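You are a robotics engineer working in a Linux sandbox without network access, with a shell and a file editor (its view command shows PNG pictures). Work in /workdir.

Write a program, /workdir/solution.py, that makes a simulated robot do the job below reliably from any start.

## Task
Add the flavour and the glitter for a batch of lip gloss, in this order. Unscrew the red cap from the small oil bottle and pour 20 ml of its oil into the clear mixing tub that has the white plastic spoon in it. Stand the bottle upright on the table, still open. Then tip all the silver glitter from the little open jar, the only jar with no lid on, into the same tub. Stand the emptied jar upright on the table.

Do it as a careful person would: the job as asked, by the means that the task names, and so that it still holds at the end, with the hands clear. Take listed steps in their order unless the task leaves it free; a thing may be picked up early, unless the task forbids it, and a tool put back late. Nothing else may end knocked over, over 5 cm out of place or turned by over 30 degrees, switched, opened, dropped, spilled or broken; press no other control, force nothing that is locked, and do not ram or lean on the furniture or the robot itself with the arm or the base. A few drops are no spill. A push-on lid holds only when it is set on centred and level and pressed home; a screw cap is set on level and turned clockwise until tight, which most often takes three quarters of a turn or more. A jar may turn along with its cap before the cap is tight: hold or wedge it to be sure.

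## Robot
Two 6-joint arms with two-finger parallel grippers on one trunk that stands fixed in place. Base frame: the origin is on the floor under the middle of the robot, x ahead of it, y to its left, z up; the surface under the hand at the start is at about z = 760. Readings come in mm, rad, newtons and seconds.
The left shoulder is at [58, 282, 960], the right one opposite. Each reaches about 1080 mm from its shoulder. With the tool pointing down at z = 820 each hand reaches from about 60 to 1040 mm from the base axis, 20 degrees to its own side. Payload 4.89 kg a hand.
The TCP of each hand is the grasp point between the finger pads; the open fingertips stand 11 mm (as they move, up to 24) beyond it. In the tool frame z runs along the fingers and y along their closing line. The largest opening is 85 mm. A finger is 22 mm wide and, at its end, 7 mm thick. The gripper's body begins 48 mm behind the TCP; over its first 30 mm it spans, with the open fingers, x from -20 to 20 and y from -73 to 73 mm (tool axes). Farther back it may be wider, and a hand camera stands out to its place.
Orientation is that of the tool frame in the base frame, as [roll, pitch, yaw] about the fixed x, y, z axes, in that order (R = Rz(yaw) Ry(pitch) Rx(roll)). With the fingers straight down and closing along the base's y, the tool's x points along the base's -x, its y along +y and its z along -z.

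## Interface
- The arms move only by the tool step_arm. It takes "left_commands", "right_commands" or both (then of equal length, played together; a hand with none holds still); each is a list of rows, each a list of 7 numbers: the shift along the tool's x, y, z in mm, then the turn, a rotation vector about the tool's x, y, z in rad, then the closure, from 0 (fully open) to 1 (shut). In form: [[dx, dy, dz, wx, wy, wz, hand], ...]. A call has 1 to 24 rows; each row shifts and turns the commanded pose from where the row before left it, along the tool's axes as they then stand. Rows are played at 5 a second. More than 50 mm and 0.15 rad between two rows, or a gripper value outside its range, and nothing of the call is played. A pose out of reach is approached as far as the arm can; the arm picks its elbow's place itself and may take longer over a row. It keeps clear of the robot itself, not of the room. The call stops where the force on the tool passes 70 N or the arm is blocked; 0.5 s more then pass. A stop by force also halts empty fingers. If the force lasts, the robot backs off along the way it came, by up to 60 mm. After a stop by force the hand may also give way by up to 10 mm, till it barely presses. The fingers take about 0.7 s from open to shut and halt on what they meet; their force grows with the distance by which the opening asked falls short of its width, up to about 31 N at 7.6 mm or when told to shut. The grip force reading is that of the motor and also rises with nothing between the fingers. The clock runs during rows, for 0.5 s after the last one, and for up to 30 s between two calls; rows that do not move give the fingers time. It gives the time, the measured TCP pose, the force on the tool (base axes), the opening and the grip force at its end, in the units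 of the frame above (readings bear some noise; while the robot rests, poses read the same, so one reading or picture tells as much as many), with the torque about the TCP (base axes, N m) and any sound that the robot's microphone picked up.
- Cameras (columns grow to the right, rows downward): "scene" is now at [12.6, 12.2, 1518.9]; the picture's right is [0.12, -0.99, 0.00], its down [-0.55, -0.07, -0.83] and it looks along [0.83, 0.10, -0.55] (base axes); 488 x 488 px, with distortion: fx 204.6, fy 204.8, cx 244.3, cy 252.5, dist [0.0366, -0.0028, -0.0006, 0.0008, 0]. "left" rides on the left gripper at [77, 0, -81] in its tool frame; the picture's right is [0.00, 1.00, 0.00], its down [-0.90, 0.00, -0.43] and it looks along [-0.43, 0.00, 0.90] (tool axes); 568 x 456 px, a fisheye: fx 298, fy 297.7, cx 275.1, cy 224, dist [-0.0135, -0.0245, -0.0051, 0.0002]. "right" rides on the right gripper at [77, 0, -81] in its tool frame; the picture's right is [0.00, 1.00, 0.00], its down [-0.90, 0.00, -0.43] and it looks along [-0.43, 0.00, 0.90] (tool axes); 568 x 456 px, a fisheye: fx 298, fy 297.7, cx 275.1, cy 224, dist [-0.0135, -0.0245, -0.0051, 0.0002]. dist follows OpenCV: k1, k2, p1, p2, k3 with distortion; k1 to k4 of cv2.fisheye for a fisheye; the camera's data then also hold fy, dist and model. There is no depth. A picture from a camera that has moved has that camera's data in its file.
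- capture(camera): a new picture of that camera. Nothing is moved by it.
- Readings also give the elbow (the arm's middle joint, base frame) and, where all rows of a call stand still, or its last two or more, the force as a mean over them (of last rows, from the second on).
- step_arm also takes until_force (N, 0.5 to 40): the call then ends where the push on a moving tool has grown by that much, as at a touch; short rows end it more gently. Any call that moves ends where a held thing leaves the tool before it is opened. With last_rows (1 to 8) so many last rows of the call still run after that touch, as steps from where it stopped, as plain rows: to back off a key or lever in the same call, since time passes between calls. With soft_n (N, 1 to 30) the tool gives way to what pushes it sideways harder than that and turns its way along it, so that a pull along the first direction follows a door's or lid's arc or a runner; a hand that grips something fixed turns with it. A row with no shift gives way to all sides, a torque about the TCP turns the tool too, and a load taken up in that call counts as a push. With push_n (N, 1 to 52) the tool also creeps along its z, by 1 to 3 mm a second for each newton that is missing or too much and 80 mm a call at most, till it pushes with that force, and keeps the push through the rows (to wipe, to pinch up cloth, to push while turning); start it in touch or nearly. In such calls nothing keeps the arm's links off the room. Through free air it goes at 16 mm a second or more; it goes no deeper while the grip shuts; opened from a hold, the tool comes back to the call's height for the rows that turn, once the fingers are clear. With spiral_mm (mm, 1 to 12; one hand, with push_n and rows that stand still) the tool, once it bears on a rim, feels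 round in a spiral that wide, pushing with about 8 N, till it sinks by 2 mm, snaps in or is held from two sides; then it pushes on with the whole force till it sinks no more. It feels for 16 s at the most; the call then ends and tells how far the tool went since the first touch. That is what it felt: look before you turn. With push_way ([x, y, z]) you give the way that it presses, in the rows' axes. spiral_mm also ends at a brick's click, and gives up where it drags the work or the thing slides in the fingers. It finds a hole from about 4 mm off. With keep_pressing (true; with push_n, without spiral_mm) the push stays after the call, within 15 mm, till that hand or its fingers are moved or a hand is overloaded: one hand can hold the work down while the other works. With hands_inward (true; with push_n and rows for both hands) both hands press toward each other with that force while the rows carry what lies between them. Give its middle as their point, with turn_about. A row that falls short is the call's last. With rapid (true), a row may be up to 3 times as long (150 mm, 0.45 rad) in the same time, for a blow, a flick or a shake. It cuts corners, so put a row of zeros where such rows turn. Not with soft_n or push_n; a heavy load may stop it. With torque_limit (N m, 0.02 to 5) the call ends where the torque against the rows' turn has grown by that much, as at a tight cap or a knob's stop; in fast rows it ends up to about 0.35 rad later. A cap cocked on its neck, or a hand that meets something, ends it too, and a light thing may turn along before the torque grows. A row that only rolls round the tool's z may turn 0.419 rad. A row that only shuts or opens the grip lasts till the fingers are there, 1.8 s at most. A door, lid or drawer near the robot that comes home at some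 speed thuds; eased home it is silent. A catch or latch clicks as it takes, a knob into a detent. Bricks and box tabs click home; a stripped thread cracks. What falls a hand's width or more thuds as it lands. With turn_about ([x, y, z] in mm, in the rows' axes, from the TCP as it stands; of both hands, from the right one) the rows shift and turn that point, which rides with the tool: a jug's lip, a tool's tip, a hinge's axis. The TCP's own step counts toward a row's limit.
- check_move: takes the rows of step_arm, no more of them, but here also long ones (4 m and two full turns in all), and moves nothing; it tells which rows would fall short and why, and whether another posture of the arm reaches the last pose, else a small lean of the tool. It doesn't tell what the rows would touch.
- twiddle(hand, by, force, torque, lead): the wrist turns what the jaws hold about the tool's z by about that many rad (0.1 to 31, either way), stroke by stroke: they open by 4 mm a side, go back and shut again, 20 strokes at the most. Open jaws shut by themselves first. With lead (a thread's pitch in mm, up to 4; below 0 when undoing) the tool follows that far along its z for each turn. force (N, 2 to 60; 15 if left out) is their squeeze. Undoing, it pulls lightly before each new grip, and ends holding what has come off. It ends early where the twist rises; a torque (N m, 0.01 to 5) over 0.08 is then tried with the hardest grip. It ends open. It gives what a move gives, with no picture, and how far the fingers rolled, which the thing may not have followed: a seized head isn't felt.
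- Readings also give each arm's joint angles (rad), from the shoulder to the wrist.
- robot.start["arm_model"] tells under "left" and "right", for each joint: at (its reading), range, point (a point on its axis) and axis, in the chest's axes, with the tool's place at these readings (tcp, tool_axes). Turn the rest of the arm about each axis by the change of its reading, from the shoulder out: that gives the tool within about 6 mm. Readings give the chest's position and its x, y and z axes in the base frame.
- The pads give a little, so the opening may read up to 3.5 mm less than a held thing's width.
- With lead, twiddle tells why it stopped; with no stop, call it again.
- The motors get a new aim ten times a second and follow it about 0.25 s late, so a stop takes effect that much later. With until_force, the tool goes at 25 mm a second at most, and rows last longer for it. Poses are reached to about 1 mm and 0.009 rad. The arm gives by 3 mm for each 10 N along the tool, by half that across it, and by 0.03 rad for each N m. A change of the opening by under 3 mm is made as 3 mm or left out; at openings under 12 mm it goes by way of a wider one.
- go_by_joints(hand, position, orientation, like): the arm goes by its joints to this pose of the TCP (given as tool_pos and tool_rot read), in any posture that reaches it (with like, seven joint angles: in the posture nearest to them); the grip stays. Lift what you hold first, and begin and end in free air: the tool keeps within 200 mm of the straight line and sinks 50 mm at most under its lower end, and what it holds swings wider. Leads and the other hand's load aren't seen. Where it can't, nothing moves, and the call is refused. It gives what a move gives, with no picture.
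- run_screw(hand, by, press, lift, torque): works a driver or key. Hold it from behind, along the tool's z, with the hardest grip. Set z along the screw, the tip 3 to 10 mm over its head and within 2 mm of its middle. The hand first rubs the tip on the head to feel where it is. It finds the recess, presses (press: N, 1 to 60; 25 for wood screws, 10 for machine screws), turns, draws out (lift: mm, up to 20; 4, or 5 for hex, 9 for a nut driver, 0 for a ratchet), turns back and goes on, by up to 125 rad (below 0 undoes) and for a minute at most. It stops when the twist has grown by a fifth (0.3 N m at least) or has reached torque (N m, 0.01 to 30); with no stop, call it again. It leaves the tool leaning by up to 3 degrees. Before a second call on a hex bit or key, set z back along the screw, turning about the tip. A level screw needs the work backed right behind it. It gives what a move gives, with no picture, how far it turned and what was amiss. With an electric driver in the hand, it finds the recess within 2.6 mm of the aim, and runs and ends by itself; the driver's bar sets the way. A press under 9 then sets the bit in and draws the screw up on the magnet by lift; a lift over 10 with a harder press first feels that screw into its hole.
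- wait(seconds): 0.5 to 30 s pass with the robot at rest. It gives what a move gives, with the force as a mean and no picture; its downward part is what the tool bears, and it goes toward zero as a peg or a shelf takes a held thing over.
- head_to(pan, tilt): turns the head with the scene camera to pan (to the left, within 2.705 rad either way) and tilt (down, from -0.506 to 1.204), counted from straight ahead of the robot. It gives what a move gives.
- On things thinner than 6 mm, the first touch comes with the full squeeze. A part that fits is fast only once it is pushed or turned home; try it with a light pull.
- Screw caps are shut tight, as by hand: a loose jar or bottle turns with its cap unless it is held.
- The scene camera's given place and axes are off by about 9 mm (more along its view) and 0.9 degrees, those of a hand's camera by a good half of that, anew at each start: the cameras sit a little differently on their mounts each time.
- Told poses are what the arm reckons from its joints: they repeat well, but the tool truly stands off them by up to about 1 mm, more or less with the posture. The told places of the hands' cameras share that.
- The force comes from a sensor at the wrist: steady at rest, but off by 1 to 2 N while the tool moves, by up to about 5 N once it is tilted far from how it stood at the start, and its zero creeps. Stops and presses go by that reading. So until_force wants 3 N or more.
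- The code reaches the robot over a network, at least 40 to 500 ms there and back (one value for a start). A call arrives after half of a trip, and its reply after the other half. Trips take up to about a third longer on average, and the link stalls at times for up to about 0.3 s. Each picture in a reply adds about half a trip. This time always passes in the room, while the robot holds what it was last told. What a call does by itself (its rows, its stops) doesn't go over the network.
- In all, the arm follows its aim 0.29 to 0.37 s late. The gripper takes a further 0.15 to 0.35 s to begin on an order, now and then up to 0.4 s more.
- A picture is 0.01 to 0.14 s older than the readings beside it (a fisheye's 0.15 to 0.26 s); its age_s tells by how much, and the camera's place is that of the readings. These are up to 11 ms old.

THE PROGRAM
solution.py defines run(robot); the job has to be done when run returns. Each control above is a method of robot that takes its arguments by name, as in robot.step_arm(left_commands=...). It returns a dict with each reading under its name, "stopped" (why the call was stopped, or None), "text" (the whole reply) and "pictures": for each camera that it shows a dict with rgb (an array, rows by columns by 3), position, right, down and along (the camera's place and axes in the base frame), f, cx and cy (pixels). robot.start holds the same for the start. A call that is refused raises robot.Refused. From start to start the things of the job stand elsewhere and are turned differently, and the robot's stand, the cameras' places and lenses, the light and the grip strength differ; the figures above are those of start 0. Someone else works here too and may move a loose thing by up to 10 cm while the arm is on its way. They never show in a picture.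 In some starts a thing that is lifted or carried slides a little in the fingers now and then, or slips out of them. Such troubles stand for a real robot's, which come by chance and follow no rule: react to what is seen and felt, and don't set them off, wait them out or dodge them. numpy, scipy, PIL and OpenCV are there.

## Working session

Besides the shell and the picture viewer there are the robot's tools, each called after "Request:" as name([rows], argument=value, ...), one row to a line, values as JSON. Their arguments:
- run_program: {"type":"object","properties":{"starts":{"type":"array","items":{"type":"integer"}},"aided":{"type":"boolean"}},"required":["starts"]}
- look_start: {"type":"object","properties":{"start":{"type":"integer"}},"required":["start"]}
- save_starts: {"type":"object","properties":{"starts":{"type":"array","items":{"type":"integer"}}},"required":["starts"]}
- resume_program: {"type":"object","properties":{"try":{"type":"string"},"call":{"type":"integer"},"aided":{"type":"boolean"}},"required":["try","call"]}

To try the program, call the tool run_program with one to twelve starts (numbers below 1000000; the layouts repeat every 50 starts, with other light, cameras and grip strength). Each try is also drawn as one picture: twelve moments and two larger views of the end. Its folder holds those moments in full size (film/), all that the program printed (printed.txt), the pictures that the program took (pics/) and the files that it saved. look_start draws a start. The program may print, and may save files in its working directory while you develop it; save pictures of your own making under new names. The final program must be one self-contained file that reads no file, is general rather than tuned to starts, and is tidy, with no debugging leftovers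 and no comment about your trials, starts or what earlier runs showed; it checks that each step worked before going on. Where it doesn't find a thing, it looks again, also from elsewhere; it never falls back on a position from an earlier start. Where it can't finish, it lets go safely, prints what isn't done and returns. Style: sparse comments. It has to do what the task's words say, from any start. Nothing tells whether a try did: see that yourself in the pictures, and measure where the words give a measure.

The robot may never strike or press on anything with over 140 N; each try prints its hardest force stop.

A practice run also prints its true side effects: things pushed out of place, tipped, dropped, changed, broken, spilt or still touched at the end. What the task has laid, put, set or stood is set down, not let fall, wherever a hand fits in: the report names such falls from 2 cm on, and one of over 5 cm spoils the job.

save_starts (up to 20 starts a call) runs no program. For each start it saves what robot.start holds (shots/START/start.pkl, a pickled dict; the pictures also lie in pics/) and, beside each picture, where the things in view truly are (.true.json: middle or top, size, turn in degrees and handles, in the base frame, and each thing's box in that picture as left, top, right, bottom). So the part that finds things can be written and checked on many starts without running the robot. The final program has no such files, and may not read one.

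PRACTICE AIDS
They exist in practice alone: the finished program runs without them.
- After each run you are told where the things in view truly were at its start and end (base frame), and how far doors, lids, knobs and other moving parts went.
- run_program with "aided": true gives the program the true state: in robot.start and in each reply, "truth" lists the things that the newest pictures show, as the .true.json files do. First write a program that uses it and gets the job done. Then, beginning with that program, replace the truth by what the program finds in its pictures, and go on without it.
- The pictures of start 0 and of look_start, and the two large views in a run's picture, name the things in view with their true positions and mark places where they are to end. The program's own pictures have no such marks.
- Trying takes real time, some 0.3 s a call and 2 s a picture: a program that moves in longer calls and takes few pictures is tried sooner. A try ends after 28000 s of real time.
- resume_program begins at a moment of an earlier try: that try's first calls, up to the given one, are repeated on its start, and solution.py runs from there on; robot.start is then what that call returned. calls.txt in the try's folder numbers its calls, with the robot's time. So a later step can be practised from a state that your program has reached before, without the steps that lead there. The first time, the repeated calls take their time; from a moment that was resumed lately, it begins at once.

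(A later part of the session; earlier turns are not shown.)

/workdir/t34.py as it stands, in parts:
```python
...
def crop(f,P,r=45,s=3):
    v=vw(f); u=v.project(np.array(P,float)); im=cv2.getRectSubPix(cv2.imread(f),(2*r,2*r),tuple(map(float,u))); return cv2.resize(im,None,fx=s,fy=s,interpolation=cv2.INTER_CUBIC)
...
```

Request:
run_program(starts=[10041,10148,10232,10302,10417,10518,10643,10733,10821,10900,11046,11112])

```text
start 10041: the program ran to its end; ended at 260 s after 175 calls; force stops 0; side effects: none; picture: runs/041_start10041/film.png
truly, at the start (base frame, mm): cherry oil bottle middle [564.0, 360.0, 806.0], turned 93.0 degrees; mixing tub middle [910.0, 50.0, 799.0], turned -76.0 degrees; work table top [925.0, 0.0, 760.0], turned -90.0 degrees; glitter jar middle [550.0, -280.0, 776.0], turned 175.0 degrees; lid middle [564.0, 360.0, 849.0], turned 93.0 degrees; kitchen scale tare button middle [824.0, 405.0, 779.0], slid to -0.0 (shut 0.0, open 2.0)
truly, at the end (base frame, mm): cherry oil bottle middle [651.0, 279.0, 806.0], turned 41.0 degrees; mixing tub middle [910.0, 50.0, 799.0], turned -76.0 degrees; work table top [925.0, 0.0, 760.0], turned -90.0 degrees; glitter jar middle [664.0, -219.0, 776.0], turned 162.0 degrees; lid middle [650.0, -300.0, 764.0], turned -90.0 degrees; kitchen scale tare button middle [824.0, 405.0, 779.0], slid to -0.0 (shut 0.0, open 2.0); pigment pouch middle [858.0, -488.0, 763.0], turned -93.0 degrees; pigment pouch middle [861.0, -381.0, 763.0], turned -86.0 degrees; kitchen scale middle [910.0, 460.0, 769.0], turned -90.0 degrees; purple pouch zip middle [900.0, -490.0, 763.0], turned to -0.0 degrees (shut 0.0, open 70.0); red pouch zip middle [902.0, -378.0, 763.0], turned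 to -0.0 degrees (shut 0.0, open 70.0)
truly, parts that move: kitchen scale tare button slides from 0 (shut) to 2 (open) mm: -0 at the start, -0 to -0 on the way, -0 at the end; blue pouch zip turns from 0 (shut) to 70 (open) degrees: -0 at the start, -0 to -0 on the way, -0 at the end; purple pouch zip turns from 0 (shut) to 70 (open) degrees: -0 at the start, -0 to -0 on the way, -0 at the end; red pouch zip turns from 0 (shut) to 70 (open) degrees: -0 at the start, -0 to -0 on the way, -0 at the end; alcohol spray trigger turns from 0 (shut) to 20 (open) degrees: -0 at the start, -0 to -0 on the way, -0 at the end; oil pump slides from 0 (shut) to 13 (open) mm: -0 at the start, -0 to -0 on the way, -0 at the end
Oil poured: 18 g by the scale, about 20 ml.
Done.

start 10148: the program ran to its end; ended at 278 s after 172 calls; force stops 0; side effects: none; picture: runs/041_start10148/film.png
truly, at the start (base frame, mm): cherry oil bottle middle [672.0, 311.0, 806.0], turned 124.0 degrees; mixing tub middle [910.0, 0.0, 799.0], turned -76.0 degrees; work table top [925.0, -50.0, 760.0], turned -90.0 degrees; glitter jar middle [754.0, -326.0, 776.0], turned 16.0 degrees; lid middle [672.0, 311.0, 849.0], turned 124.0 degrees; lid middle [650.0, -350.0, 764.0], turned -90.0 degrees
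truly, at the end (base frame, mm): cherry oil bottle middle [626.0, 260.0, 806.0], turned 115.0 degrees; mixing tub middle [910.0, 0.0, 799.0], turned -76.0 degrees; work table top [925.0, -50.0, 760.0], turned -90.0 degrees; glitter jar middle [662.0, -226.0, 776.0], turned 26.0 degrees; lid middle [650.0, -350.0, 764.0], turned -90.0 degrees; kitchen scale tare button middle [824.0, 355.0, 779.0], slid to -0.0 (shut 0.0, open 2.0); pigment pouch middle [861.0, -431.0, 763.0], turned -86.0 degrees; pigment pouch middle [858.0, -538.0, 763.0], turned -93.0 degrees; red pouch zip middle [902.0, -428.0, 763.0], turned to -0.0 degrees (shut 0.0, open 70.0); kitchen scale middle [910.0, 410.0, 769.0], turned -90.0 degrees
truly, parts that move: kitchen scale tare button slides from 0 (shut) to 2 (open) mm: -0 at the start, -0 to -0 on the way, -0 at the end; blue pouch zip turns from 0 (shut) to 70 (open) degrees: -0 at the start, -0 to -0 on the way, -0 at the end; red pouch zip turns from 0 (shut) to 70 (open) degrees: -0 at the start, -0 to -0 on the way, -0 at the end; purple pouch zip turns from 0 (shut) to 70 (open) degrees: -0 at the start, -0 to -0 on the way, -0 at the end; alcohol spray trigger turns from 0 (shut) to 20 (open) degrees: -0 at the start, -0 to -0 on the way, -0 at the end; oil pump slides from 0 (shut) to 13 (open) mm: -0 at the start, -0 to -0 on the way, -0 at the end
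Oil poured: 19 g by the scale, about 21 ml.
Done.

start 10232: the program ran to its end; ended at 312 s after 172 calls; force stops 0; side effects: none; picture: runs/041_start10232/film.png
truly, at the start (base frame, mm): cherry oil bottle middle [688.0, 248.0, 806.0], turned -69.0 degrees; mixing tub middle [860.0, -50.0, 799.0], turned -76.0 degrees; work table top [875.0, -100.0, 760.0], turned -90.0 degrees; glitter jar middle [568.0, 32.0, 776.0], turned 71.0 degrees; lid middle [688.0, 248.0, 849.0], turned -69.0 degrees
truly, at the end (base frame, mm): cherry oil bottle middle [633.0, 296.0, 806.0], turned -67.0 degrees; mixing tub middle [860.0, -50.0, 799.0], turned -76.0 degrees; work table top [875.0, -100.0, 760.0], turned -90.0 degrees; glitter jar middle [651.0, 50.0, 776.0], turned 67.0 degrees; lid middle [600.0, -400.0, 764.0], turned -90.0 degrees; kitchen scale tare button middle [774.0, 305.0, 779.0], slid to -0.0 (shut 0.0, open 2.0); lid middle [780.0, 600.0, 791.0], turned -87.0 degrees; pigment pouch middle [811.0, -481.0, 763.0], turned -86.0 degrees; glitter jar middle [780.0, 600.0, 776.0], turned -87.0 degrees; pigment pouch middle [808.0, -588.0, 763.0], turned -93.0 degrees; lid middle [890.0, 560.0, 849.0], turned -81.0 degrees; red pouch zip middle [853.0, -478.0, 763.0], turned to -0.0 degrees (shut 0.0, open 70.0); kitchen scale middle [860.0, 360.0, 769.0], turned -90.0 degrees; vanilla oil bottle middle [890.0, 560.0, 806.0], turned -81.0 degrees; purple pouch zip middle [850.0, -590.0, 763.0], turned to -0.0 degrees (shut 0.0, open 70.0)
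truly, parts that move: kitchen scale tare button slides from 0 (shut) to 2 (open) mm: -0 at the start, -0 to -0 on the way, -0 at the end; blue pouch zip turns from 0 (shut) to 70 (open) degrees: -0 at the start, -0 to -0 on the way, -0 at the end; red pouch zip turns from 0 (shut) to 70 (open) degrees: -0 at the start, -0 to -0 on the way, -0 at the end; purple pouch zip turns from 0 (shut) to 70 (open) degrees: -0 at the start, -0 to -0 on the way, -0 at the end; oil pump slides from 0 (shut) to 13 (open) mm: -0 at the start, -0 to -0 on the way, -0 at the end
Oil poured: 19 g by the scale, about 21 ml.
Done.

start 10302: the program ran to its end; ended at 261 s after 172 calls; force stops 0; side effects: none; picture: runs/041_start10302/film.png
truly, at the start (base frame, mm): cherry oil bottle middle [640.0, 288.0, 806.0], turned -58.0 degrees; mixing tub middle [860.0, 50.0, 799.0], turned -76.0 degrees; work table top [875.0, 0.0, 760.0], turned -90.0 degrees; glitter jar middle [691.0, -179.0, 776.0], turned -131.0 degrees; lid middle [640.0, 288.0, 849.0], turned -58.0 degrees; lid middle [600.0, -300.0, 764.0], turned -90.0 degrees; kitchen scale tare button middle [774.0, 405.0, 779.0], slid to -0.0 (shut 0.0, open 2.0)
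truly, at the end (base frame, mm): cherry oil bottle middle [683.0, 229.0, 806.0], turned -75.0 degrees; mixing tub middle [860.0, 50.0, 799.0], turned -76.0 degrees; work table top [875.0, 0.0, 760.0], turned -90.0 degrees; glitter jar middle [616.0, -135.0, 776.0], turned -125.0 degrees; lid middle [600.0, -300.0, 764.0], turned -90.0 degrees; kitchen scale tare button middle [774.0, 405.0, 779.0], slid to -0.0 (shut 0.0, open 2.0); pigment pouch middle [808.0, -488.0, 763.0], turned -93.0 degrees; pigment pouch middle [811.0, -381.0, 763.0], turned -86.0 degrees; kitchen scale middle [860.0, 460.0, 769.0], turned -90.0 degrees; purple pouch zip middle [850.0, -490.0, 763.0], turned to -0.0 degrees (shut 0.0, open 70.0); red pouch zip middle [852.0, -378.0, 763.0], turned to -0.0 degrees (shut 0.0, open 70.0); mini spatula middle [780.0, -657.0, 763.0], turned -95.0 degrees; lid middle [890.0, 660.0, 849.0], turned -81.0 degrees
truly, parts that move: kitchen scale tare button slides from 0 (shut) to 2 (open) mm: -0 at the start, -0 to -0 on the way, -0 at the end; blue pouch zip turns from 0 (shut) to 70 (open) degrees: -0 at the start, -0 to -0 on the way, -0 at the end; red pouch zip turns from 0 (shut) to 70 (open) degrees: -0 at the start, -0 to -0 on the way, -0 at the end; purple pouch zip turns from 0 (shut) to 70 (open) degrees: -0 at the start, -0 to -0 on the way, -0 at the end; alcohol spray trigger turns from 0 (shut) to 20 (open) degrees: -0 at the start, -0 to -0 on the way, -0 at the end; filler lever turns from 0 (shut) to 50 (open) degrees: -0 at the start, -0 to -0 on the way, -0 at the end; oil pump slides from 0 (shut) to 13 (open) mm: -0 at the start, -0 to -0 on the way, -0 at the end
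Oil poured: 18 g by the scale, about 20 ml.
Done.

start 10417: the program ran to its end; ended at 260 s after 172 calls; force stops 0; side effects: none; picture: runs/041_start10417/film.png
truly, at the start (base frame, mm): cherry oil bottle middle [648.0, 45.0, 806.0], turned -161.0 degrees; mixing tub middle [910.0, 0.0, 799.0], turned -76.0 degrees; work table top [925.0, -50.0, 760.0], turned -90.0 degrees; glitter jar middle [717.0, -108.0, 776.0], turned 29.0 degrees; lid middle [648.0, 45.0, 849.0], turned -161.0 degrees; lid middle [650.0, -350.0, 764.0], turned -90.0 degrees
truly, at the end (base frame, mm): cherry oil bottle middle [652.0, 278.0, 806.0], turned -152.0 degrees; mixing tub middle [910.0, 0.0, 799.0], turned -76.0 degrees; work table top [925.0, -50.0, 760.0], turned -90.0 degrees; glitter jar middle [639.0, -92.0, 776.0], turned 34.0 degrees; lid middle [650.0, -350.0, 764.0], turned -90.0 degrees; kitchen scale tare button middle [824.0, 355.0, 779.0], slid to -0.0 (shut 0.0, open 2.0); pigment pouch middle [861.0, -431.0, 763.0], turned -86.0 degrees; pigment pouch middle [858.0, -538.0, 763.0], turned -93.0 degrees; lid middle [830.0, 650.0, 791.0], turned -87.0 degrees; glitter jar middle [830.0, 650.0, 776.0], turned -87.0 degrees; red pouch zip middle [902.0, -428.0, 763.0], turned to -0.0 degrees (shut 0.0, open 70.0); kitchen scale middle [910.0, 410.0, 769.0], turned -90.0 degrees
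truly, parts that move: kitchen scale tare button slides from 0 (shut) to 2 (open) mm: -0 at the start, -0 to -0 on the way, -0 at the end; blue pouch zip turns from 0 (shut) to 70 (open) degrees: -0 at the start, -0 to -0 on the way, -0 at the end; red pouch zip turns from 0 (shut) to 70 (open) degrees: -0 at the start, -0 to -0 on the way, -0 at the end; purple pouch zip turns from 0 (shut) to 70 (open) degrees: -0 at the start, -0 to -0 on the way, -0 at the end; alcohol spray trigger turns from 0 (shut) to 20 (open) degrees: -0 at the start, -0 to -0 on the way, -0 at the end; oil pump slides from 0 (shut) to 13 (open) mm: -0 at the start, -0 to -0 on the way, -0 at the end
Oil poured: 19 g by the scale, about 21 ml.
Done.

start 10518: the program ran to its end; ended at 271 s after 172 calls; force stops 0; side effects: none; picture: runs/041_start10518/film.png
truly, at the start (base frame, mm): cherry oil bottle middle [825.0, 327.0, 806.0], turned -86.0 degrees; mixing tub middle [910.0, 50.0, 799.0], turned -76.0 degrees; work table top [925.0, 0.0, 760.0], turned -90.0 degrees; glitter jar middle [641.0, 37.0, 776.0], turned 171.0 degrees; lid middle [825.0, 327.0, 849.0], turned -86.0 degrees
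truly, at the end (base frame, mm): cherry oil bottle middle [653.0, 278.0, 806.0], turned -97.0 degrees; mixing tub middle [910.0, 50.0, 799.0], turned -76.0 degrees; work table top [925.0, 0.0, 760.0], turned -90.0 degrees; glitter jar middle [660.0, 96.0, 776.0], turned 172.0 degrees; lid middle [650.0, -300.0, 764.0], turned -90.0 degrees; kitchen scale tare button middle [824.0, 405.0, 779.0], slid to -0.0 (shut 0.0, open 2.0); pigment pouch middle [858.0, -488.0, 763.0], turned -93.0 degrees; pigment pouch middle [861.0, -381.0, 763.0], turned -86.0 degrees; kitchen scale middle [910.0, 460.0, 769.0], turned -90.0 degrees
truly, parts that move: kitchen scale tare button slides from 0 (shut) to 2 (open) mm: -0 at the start, -0 to -0 on the way, -0 at the end; blue pouch zip turns from 0 (shut) to 70 (open) degrees: -0 at the start, -0 to -0 on the way, -0 at the end; purple pouch zip turns from 0 (shut) to 70 (open) degrees: -0 at the start, -0 to -0 on the way, -0 at the end; red pouch zip turns from 0 (shut) to 70 (open) degrees: -0 at the start, -0 to -0 on the way, -0 at the end; alcohol spray trigger turns from 0 (shut) to 20 (open) degrees: -0 at the start, -0 to -0 on the way, -0 at the end; oil pump slides from 0 (shut) to 13 (open) mm: -0 at the start, -0 to -0 on the way, -0 at the end
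Oil poured: 19 g by the scale, about 21 ml.
Done.

start 10643: the program ran to its end; ended at 300 s after 206 calls; force stops 0; side effects: none; picture: runs/041_start10643/film.png
truly, at the start (base frame, mm): cherry oil bottle middle [685.0, -14.0, 806.0], turned -94.0 degrees; mixing tub middle [860.0, 0.0, 799.0], turned -76.0 degrees; work table top [875.0, -50.0, 760.0], turned -90.0 degrees; glitter jar middle [663.0, 69.0, 776.0], turned 43.0 degrees; lid middle [685.0, -14.0, 849.0], turned -94.0 degrees; lid middle [600.0, -350.0, 764.0], turned -90.0 degrees
truly, at the end (base frame, mm): cherry oil bottle middle [651.0, 278.0, 806.0], turned -88.0 degrees; mixing tub middle [860.0, 0.0, 799.0], turned -76.0 degrees; work table top [875.0, -50.0, 760.0], turned -90.0 degrees; glitter jar middle [570.0, 121.0, 776.0], turned 27.0 degrees; lid middle [600.0, -350.0, 764.0], turned -90.0 degrees; kitchen scale tare button middle [774.0, 355.0, 779.0], slid to -0.0 (shut 0.0, open 2.0); pigment pouch middle [811.0, -431.0, 763.0], turned -86.0 degrees; pigment pouch middle [808.0, -538.0, 763.0], turned -93.0 degrees; kitchen scale middle [860.0, 410.0, 769.0], turned -90.0 degrees; red pouch zip middle [852.0, -428.0, 763.0], turned to -0.0 degrees (shut 0.0, open 70.0); purple pouch zip middle [850.0, -540.0, 763.0], turned to -0.0 degrees (shut 0.0, open 70.0)
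truly, parts that move: kitchen scale tare button slides from 0 (shut) to 2 (open) mm: -0 at the start, -0 to -0 on the way, -0 at the end; blue pouch zip turns from 0 (shut) to 70 (open) degrees: -0 at the start, -0 to -0 on the way, -0 at the end; red pouch zip turns from 0 (shut) to 70 (open) degrees: -0 at the start, -0 to -0 on the way, -0 at the end; purple pouch zip turns from 0 (shut) to 70 (open) degrees: -0 at the start, -0 to -0 on the way, -0 at the end; alcohol spray trigger turns from 0 (shut) to 20 (open) degrees: -0 at the start, -0 to -0 on the way, -0 at the end; oil pump slides from 0 (shut) to 13 (open) mm: -0 at the start, -0 to -0 on the way, -0 at the end
Oil poured: 19 g by the scale, about 21 ml.
Done.

start 10733: the program ran to its end; ended at 264 s after 173 calls; force stops 0; side effects: none; picture: runs/041_start10733/film.png
truly, at the start (base frame, mm): cherry oil bottle middle [567.0, -106.0, 806.0], turned 99.0 degrees; mixing tub middle [910.0, -50.0, 799.0], turned -76.0 degrees; work table top [925.0, -100.0, 760.0], turned -90.0 degrees; glitter jar middle [552.0, -330.0, 776.0], turned -90.0 degrees; lid middle [567.0, -106.0, 849.0], turned 99.0 degrees
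truly, at the end (base frame, mm): cherry oil bottle middle [652.0, 278.0, 806.0], turned 121.0 degrees; mixing tub middle [910.0, -50.0, 799.0], turned -76.0 degrees; work table top [925.0, -100.0, 760.0], turned -90.0 degrees; glitter jar middle [668.0, -178.0, 776.0], turned -90.0 degrees; lid middle [650.0, -400.0, 764.0], turned -90.0 degrees; kitchen scale tare button middle [824.0, 305.0, 779.0], slid to -0.0 (shut 0.0, open 2.0); lid middle [830.0, 600.0, 791.0], turned -87.0 degrees; pigment pouch middle [861.0, -481.0, 763.0], turned -86.0 degrees; glitter jar middle [830.0, 600.0, 776.0], turned -87.0 degrees; pigment pouch middle [858.0, -588.0, 763.0], turned -93.0 degrees; lid middle [940.0, 560.0, 849.0], turned -81.0 degrees; red pouch zip middle [903.0, -478.0, 763.0], turned to -0.0 degrees (shut 0.0, open 70.0)
truly, parts that move: kitchen scale tare button slides from 0 (shut) to 2 (open) mm: -0 at the start, -0 to -0 on the way, -0 at the end; blue pouch zip turns from 0 (shut) to 70 (open) degrees: -0 at the start, -0 to -0 on the way, -0 at the end; red pouch zip turns from 0 (shut) to 70 (open) degrees: -0 at the start, -0 to -0 on the way, -0 at the end; purple pouch zip turns from 0 (shut) to 70 (open) degrees: -0 at the start, -0 to -0 on the way, -0 at the end; oil pump slides from 0 (shut) to 13 (open) mm: -0 at the start, -0 to -0 on the way, -0 at the end
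Oil poured: 18 g by the scale, about 20 ml.
Done.

start 10821: the program ran to its end; ended at 268 s after 172 calls; force stops 0; side effects: none; picture: runs/041_start10821/film.png
truly, at the start (base frame, mm): cherry oil bottle middle [724.0, -50.0, 806.0], turned -164.0 degrees; mixing tub middle [960.0, 0.0, 799.0], turned -76.0 degrees; work table top [975.0, -50.0, 760.0], turned -90.0 degrees; glitter jar middle [631.0, 64.0, 776.0], turned 2.0 degrees; lid middle [724.0, -50.0, 849.0], turned -164.0 degrees
truly, at the end (base frame, mm): cherry oil bottle middle [651.0, 279.0, 806.0], turned -165.0 degrees; mixing tub middle [960.0, 0.0, 799.0], turned -76.0 degrees; work table top [975.0, -50.0, 760.0], turned -90.0 degrees; glitter jar middle [700.0, 98.0, 776.0], turned 1.0 degrees; lid middle [700.0, -350.0, 764.0], turned -90.0 degrees; kitchen scale tare button middle [874.0, 355.0, 779.0], slid to -0.0 (shut 0.0, open 2.0); pigment pouch middle [911.0, -431.0, 763.0], turned -86.0 degrees
truly, parts that move: kitchen scale tare button slides from 0 (shut) to 2 (open) mm: -0 at the start, -0 to -0 on the way, -0 at the end; blue pouch zip turns from 0 (shut) to 70 (open) degrees: -0 at the start, -0 to -0 on the way, -0 at the end; red pouch zip turns from 0 (shut) to 70 (open) degrees: -0 at the start, -0 to -0 on the way, -0 at the end; purple pouch zip turns from 0 (shut) to 70 (open) degrees: -0 at the start, -0 to -0 on the way, -0 at the end; oil pump slides from 0 (shut) to 13 (open) mm: -0 at the start, -0 to -0 on the way, -0 at the end
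Oil poured: 19 g by the scale, about 21 ml.
Done.

start 10900: the program ran to its end; ended at 255 s after 174 calls; force stops 0; side effects: none; picture: runs/041_start10900/film.png
truly, at the start (base frame, mm): cherry oil bottle middle [692.0, 234.0, 806.0], turned 11.0 degrees; mixing tub middle [910.0, 50.0, 799.0], turned -76.0 degrees; work table top [925.0, 0.0, 760.0], turned -90.0 degrees; glitter jar middle [663.0, -7.0, 776.0], turned -74.0 degrees; lid middle [692.0, 234.0, 849.0], turned 11.0 degrees
truly, at the end (base frame, mm): cherry oil bottle middle [639.0, 289.0, 806.0], turned -1.0 degrees; mixing tub middle [910.0, 50.0, 799.0], turned -76.0 degrees; work table top [925.0, 0.0, 760.0], turned -90.0 degrees; glitter jar middle [585.0, 15.0, 776.0], turned -54.0 degrees; lid middle [650.0, -300.0, 764.0], turned -90.0 degrees; kitchen scale tare button middle [824.0, 405.0, 779.0], slid to -0.0 (shut 0.0, open 2.0); lid middle [579.0, -129.0, 767.0], turned 30.0 degrees; pigment pouch middle [858.0, -488.0, 763.0], turned -93.0 degrees; pigment pouch middle [861.0, -381.0, 763.0], turned -86.0 degrees; kitchen scale middle [910.0, 460.0, 769.0], turned -90.0 degrees; purple pouch zip middle [900.0, -490.0, 763.0], turned to -0.0 degrees (shut 0.0, open 70.0); red pouch zip middle [902.0, -378.0, 763.0], turned to -0.0 degrees (shut 0.0, open 70.0)
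truly, parts that move: kitchen scale tare button slides from 0 (shut) to 2 (open) mm: -0 at the start, -0 to -0 on the way, -0 at the end; blue pouch zip turns from 0 (shut) to 70 (open) degrees: -0 at the start, -0 to -0 on the way, -0 at the end; purple pouch zip turns from 0 (shut) to 70 (open) degrees: -0 at the start, -0 to -0 on the way, -0 at the end; red pouch zip turns from 0 (shut) to 70 (open) degrees: -0 at the start, -0 to -0 on the way, -0 at the end; alcohol spray trigger turns from 0 (shut) to 20 (open) degrees: -0 at the start, -0 to -0 on the way, -0 at the end; oil pump slides from 0 (shut) to 13 (open) mm: -0 at the start, -0 to -0 on the way, -0 at the end
Oil poured: 19 g by the scale, about 21 ml.
Done.

start 11046: the program ran to its end; ended at 273 s after 174 calls; force stops 0; side effects: none; picture: runs/041_start11046/film.png
truly, at the start (base frame, mm): cherry oil bottle middle [740.0, 35.0, 806.0], turned -81.0 degrees; mixing tub middle [910.0, 50.0, 799.0], turned -76.0 degrees; work table top [925.0, 0.0, 760.0], turned -90.0 degrees; glitter jar middle [543.0, 67.0, 776.0], turned 118.0 degrees
truly, at the end (base frame, mm): cherry oil bottle middle [651.0, 279.0, 806.0], turned -64.0 degrees; mixing tub middle [910.0, 50.0, 799.0], turned -76.0 degrees; work table top [925.0, 0.0, 760.0], turned -90.0 degrees; glitter jar middle [610.0, 136.0, 776.0], turned 119.0 degrees; lid middle [650.0, -300.0, 764.0], turned -90.0 degrees; kitchen scale tare button middle [824.0, 405.0, 779.0], slid to -0.0 (shut 0.0, open 2.0); pigment pouch middle [858.0, -488.0, 763.0], turned -93.0 degrees; pigment pouch middle [861.0, -381.0, 763.0], turned -86.0 degrees; purple pouch zip middle [900.0, -490.0, 763.0], turned to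 -0.0 degrees (shut 0.0, open 70.0); kitchen scale middle [910.0, 460.0, 769.0], turned -90.0 degrees; red pouch zip middle [902.0, -378.0, 763.0], turned to -0.0 degrees (shut 0.0, open 70.0)
truly, parts that move: kitchen scale tare button slides from 0 (shut) to 2 (open) mm: -0 at the start, -0 to -0 on the way, -0 at the end; blue pouch zip turns from 0 (shut) to 70 (open) degrees: -0 at the start, -0 to -0 on the way, -0 at the end; purple pouch zip turns from 0 (shut) to 70 (open) degrees: -0 at the start, -0 to -0 on the way, -0 at the end; red pouch zip turns from 0 (shut) to 70 (open) degrees: -0 at the start, -0 to -0 on the way, -0 at the end; alcohol spray trigger turns from 0 (shut) to 20 (open) degrees: -0 at the start, -0 to -0 on the way, -0 at the end; oil pump slides from 0 (shut) to 13 (open) mm: -0 at the start, -0 to -0 on the way, -0 at the end
Oil poured: 18 g by the scale, about 20 ml.
Done.

start 11112: the program ran to its end; ended at 274 s after 172 calls; force stops 0; side effects: none; picture: runs/041_start11112/film.png
truly, at the start (base frame, mm): cherry oil bottle middle [620.0, 178.0, 806.0], turned 115.0 degrees; mixing tub middle [860.0, 0.0, 799.0], turned -76.0 degrees; work table top [875.0, -50.0, 760.0], turned -90.0 degrees; glitter jar middle [677.0, -193.0, 776.0], turned -126.0 degrees; lid middle [620.0, 178.0, 849.0], turned 115.0 degrees; lid middle [600.0, -350.0, 764.0], turned -90.0 degrees; pigment pouch middle [839.0, -140.0, 768.0], turned -42.0 degrees; pigment pouch middle [811.0, -431.0, 763.0], turned -86.0 degrees; blue pouch zip middle [867.0, -109.0, 768.0], turned to -0.0 degrees (shut 0.0, open 70.0)
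truly, at the end (base frame, mm): cherry oil bottle middle [651.0, 278.0, 806.0], turned 121.0 degrees; mixing tub middle [860.0, 0.0, 799.0], turned -76.0 degrees; work table top [875.0, -50.0, 760.0], turned -90.0 degrees; glitter jar middle [602.0, -142.0, 776.0], turned -113.0 degrees; lid middle [600.0, -350.0, 764.0], turned -90.0 degrees; kitchen scale tare button middle [774.0, 355.0, 779.0], slid to -0.0 (shut 0.0, open 2.0); pigment pouch middle [811.0, -431.0, 763.0], turned -86.0 degrees; pigment pouch middle [808.0, -538.0, 763.0], turned -93.0 degrees; red pouch zip middle [852.0, -428.0, 763.0], turned to -0.0 degrees (shut 0.0, open 70.0); kitchen scale middle [860.0, 410.0, 769.0], turned -90.0 degrees; purple pouch zip middle [850.0, -540.0, 763.0], turned to -0.0 degrees (shut 0.0, open 70.0); lid middle [890.0, 610.0, 849.0], turned -81.0 degrees
truly, parts that move: blue pouch zip turns from 0 (shut) to 70 (open) degrees: -0 at the start, -0 to -0 on the way, -0 at the end; kitchen scale tare button slides from 0 (shut) to 2 (open) mm: -0 at the start, -0 to -0 on the way, -0 at the end; red pouch zip turns from 0 (shut) to 70 (open) degrees: -0 at the start, -0 to -0 on the way, -0 at the end; purple pouch zip turns from 0 (shut) to 70 (open) degrees: -0 at the start, -0 to -0 on the way, -0 at the end; alcohol spray trigger turns from 0 (shut) to 20 (open) degrees: -0 at the start, -0 to -0 on the way, -0 at the end; oil pump slides from 0 (shut) to 13 (open) mm: -0 at the start, -0 to -0 on the way, -0 at the end
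Oil poured: 19 g by the scale, about 21 ml.
Done.
```

```bash
cd /workdir; cat > ends.py <<'EOF'
import sys, glob
from PIL import Image, ImageDraw
W,H=200,170
ds=sorted(glob.glob(f'runs/{sys.argv[1]}_start*'))
M=Image.new('RGB',(W*6,H*6))
for k,d in enumerate(ds):
    R=sorted(glob.glob(d+'/pics/*_right.png')); L=sorted(glob.glob(d+'/pics/*_left.png'))
    film=Image.open(d+'/film.png').convert('RGB')
    ims=[Image.open(L[-3]).crop((175,60,375,230)), Image.open(R[-1]).crop((205,120,345,239)), film.crop((711,690,861,818))]
    for r,im in enumerate(ims):
        M.paste(im.convert('RGB').resize((W,H),Image.LANCZOS),(k%6*W,(r+k//6*3)*H))
    ImageDraw.Draw(M).text((k%6*W+3,k//6*3*H+3),d.split('start')[1],fill='yellow')
M.save(f'pics/end{sys.argv[1]}.png')
EOF
python3 ends.py 041
```

```text
(no output)
```

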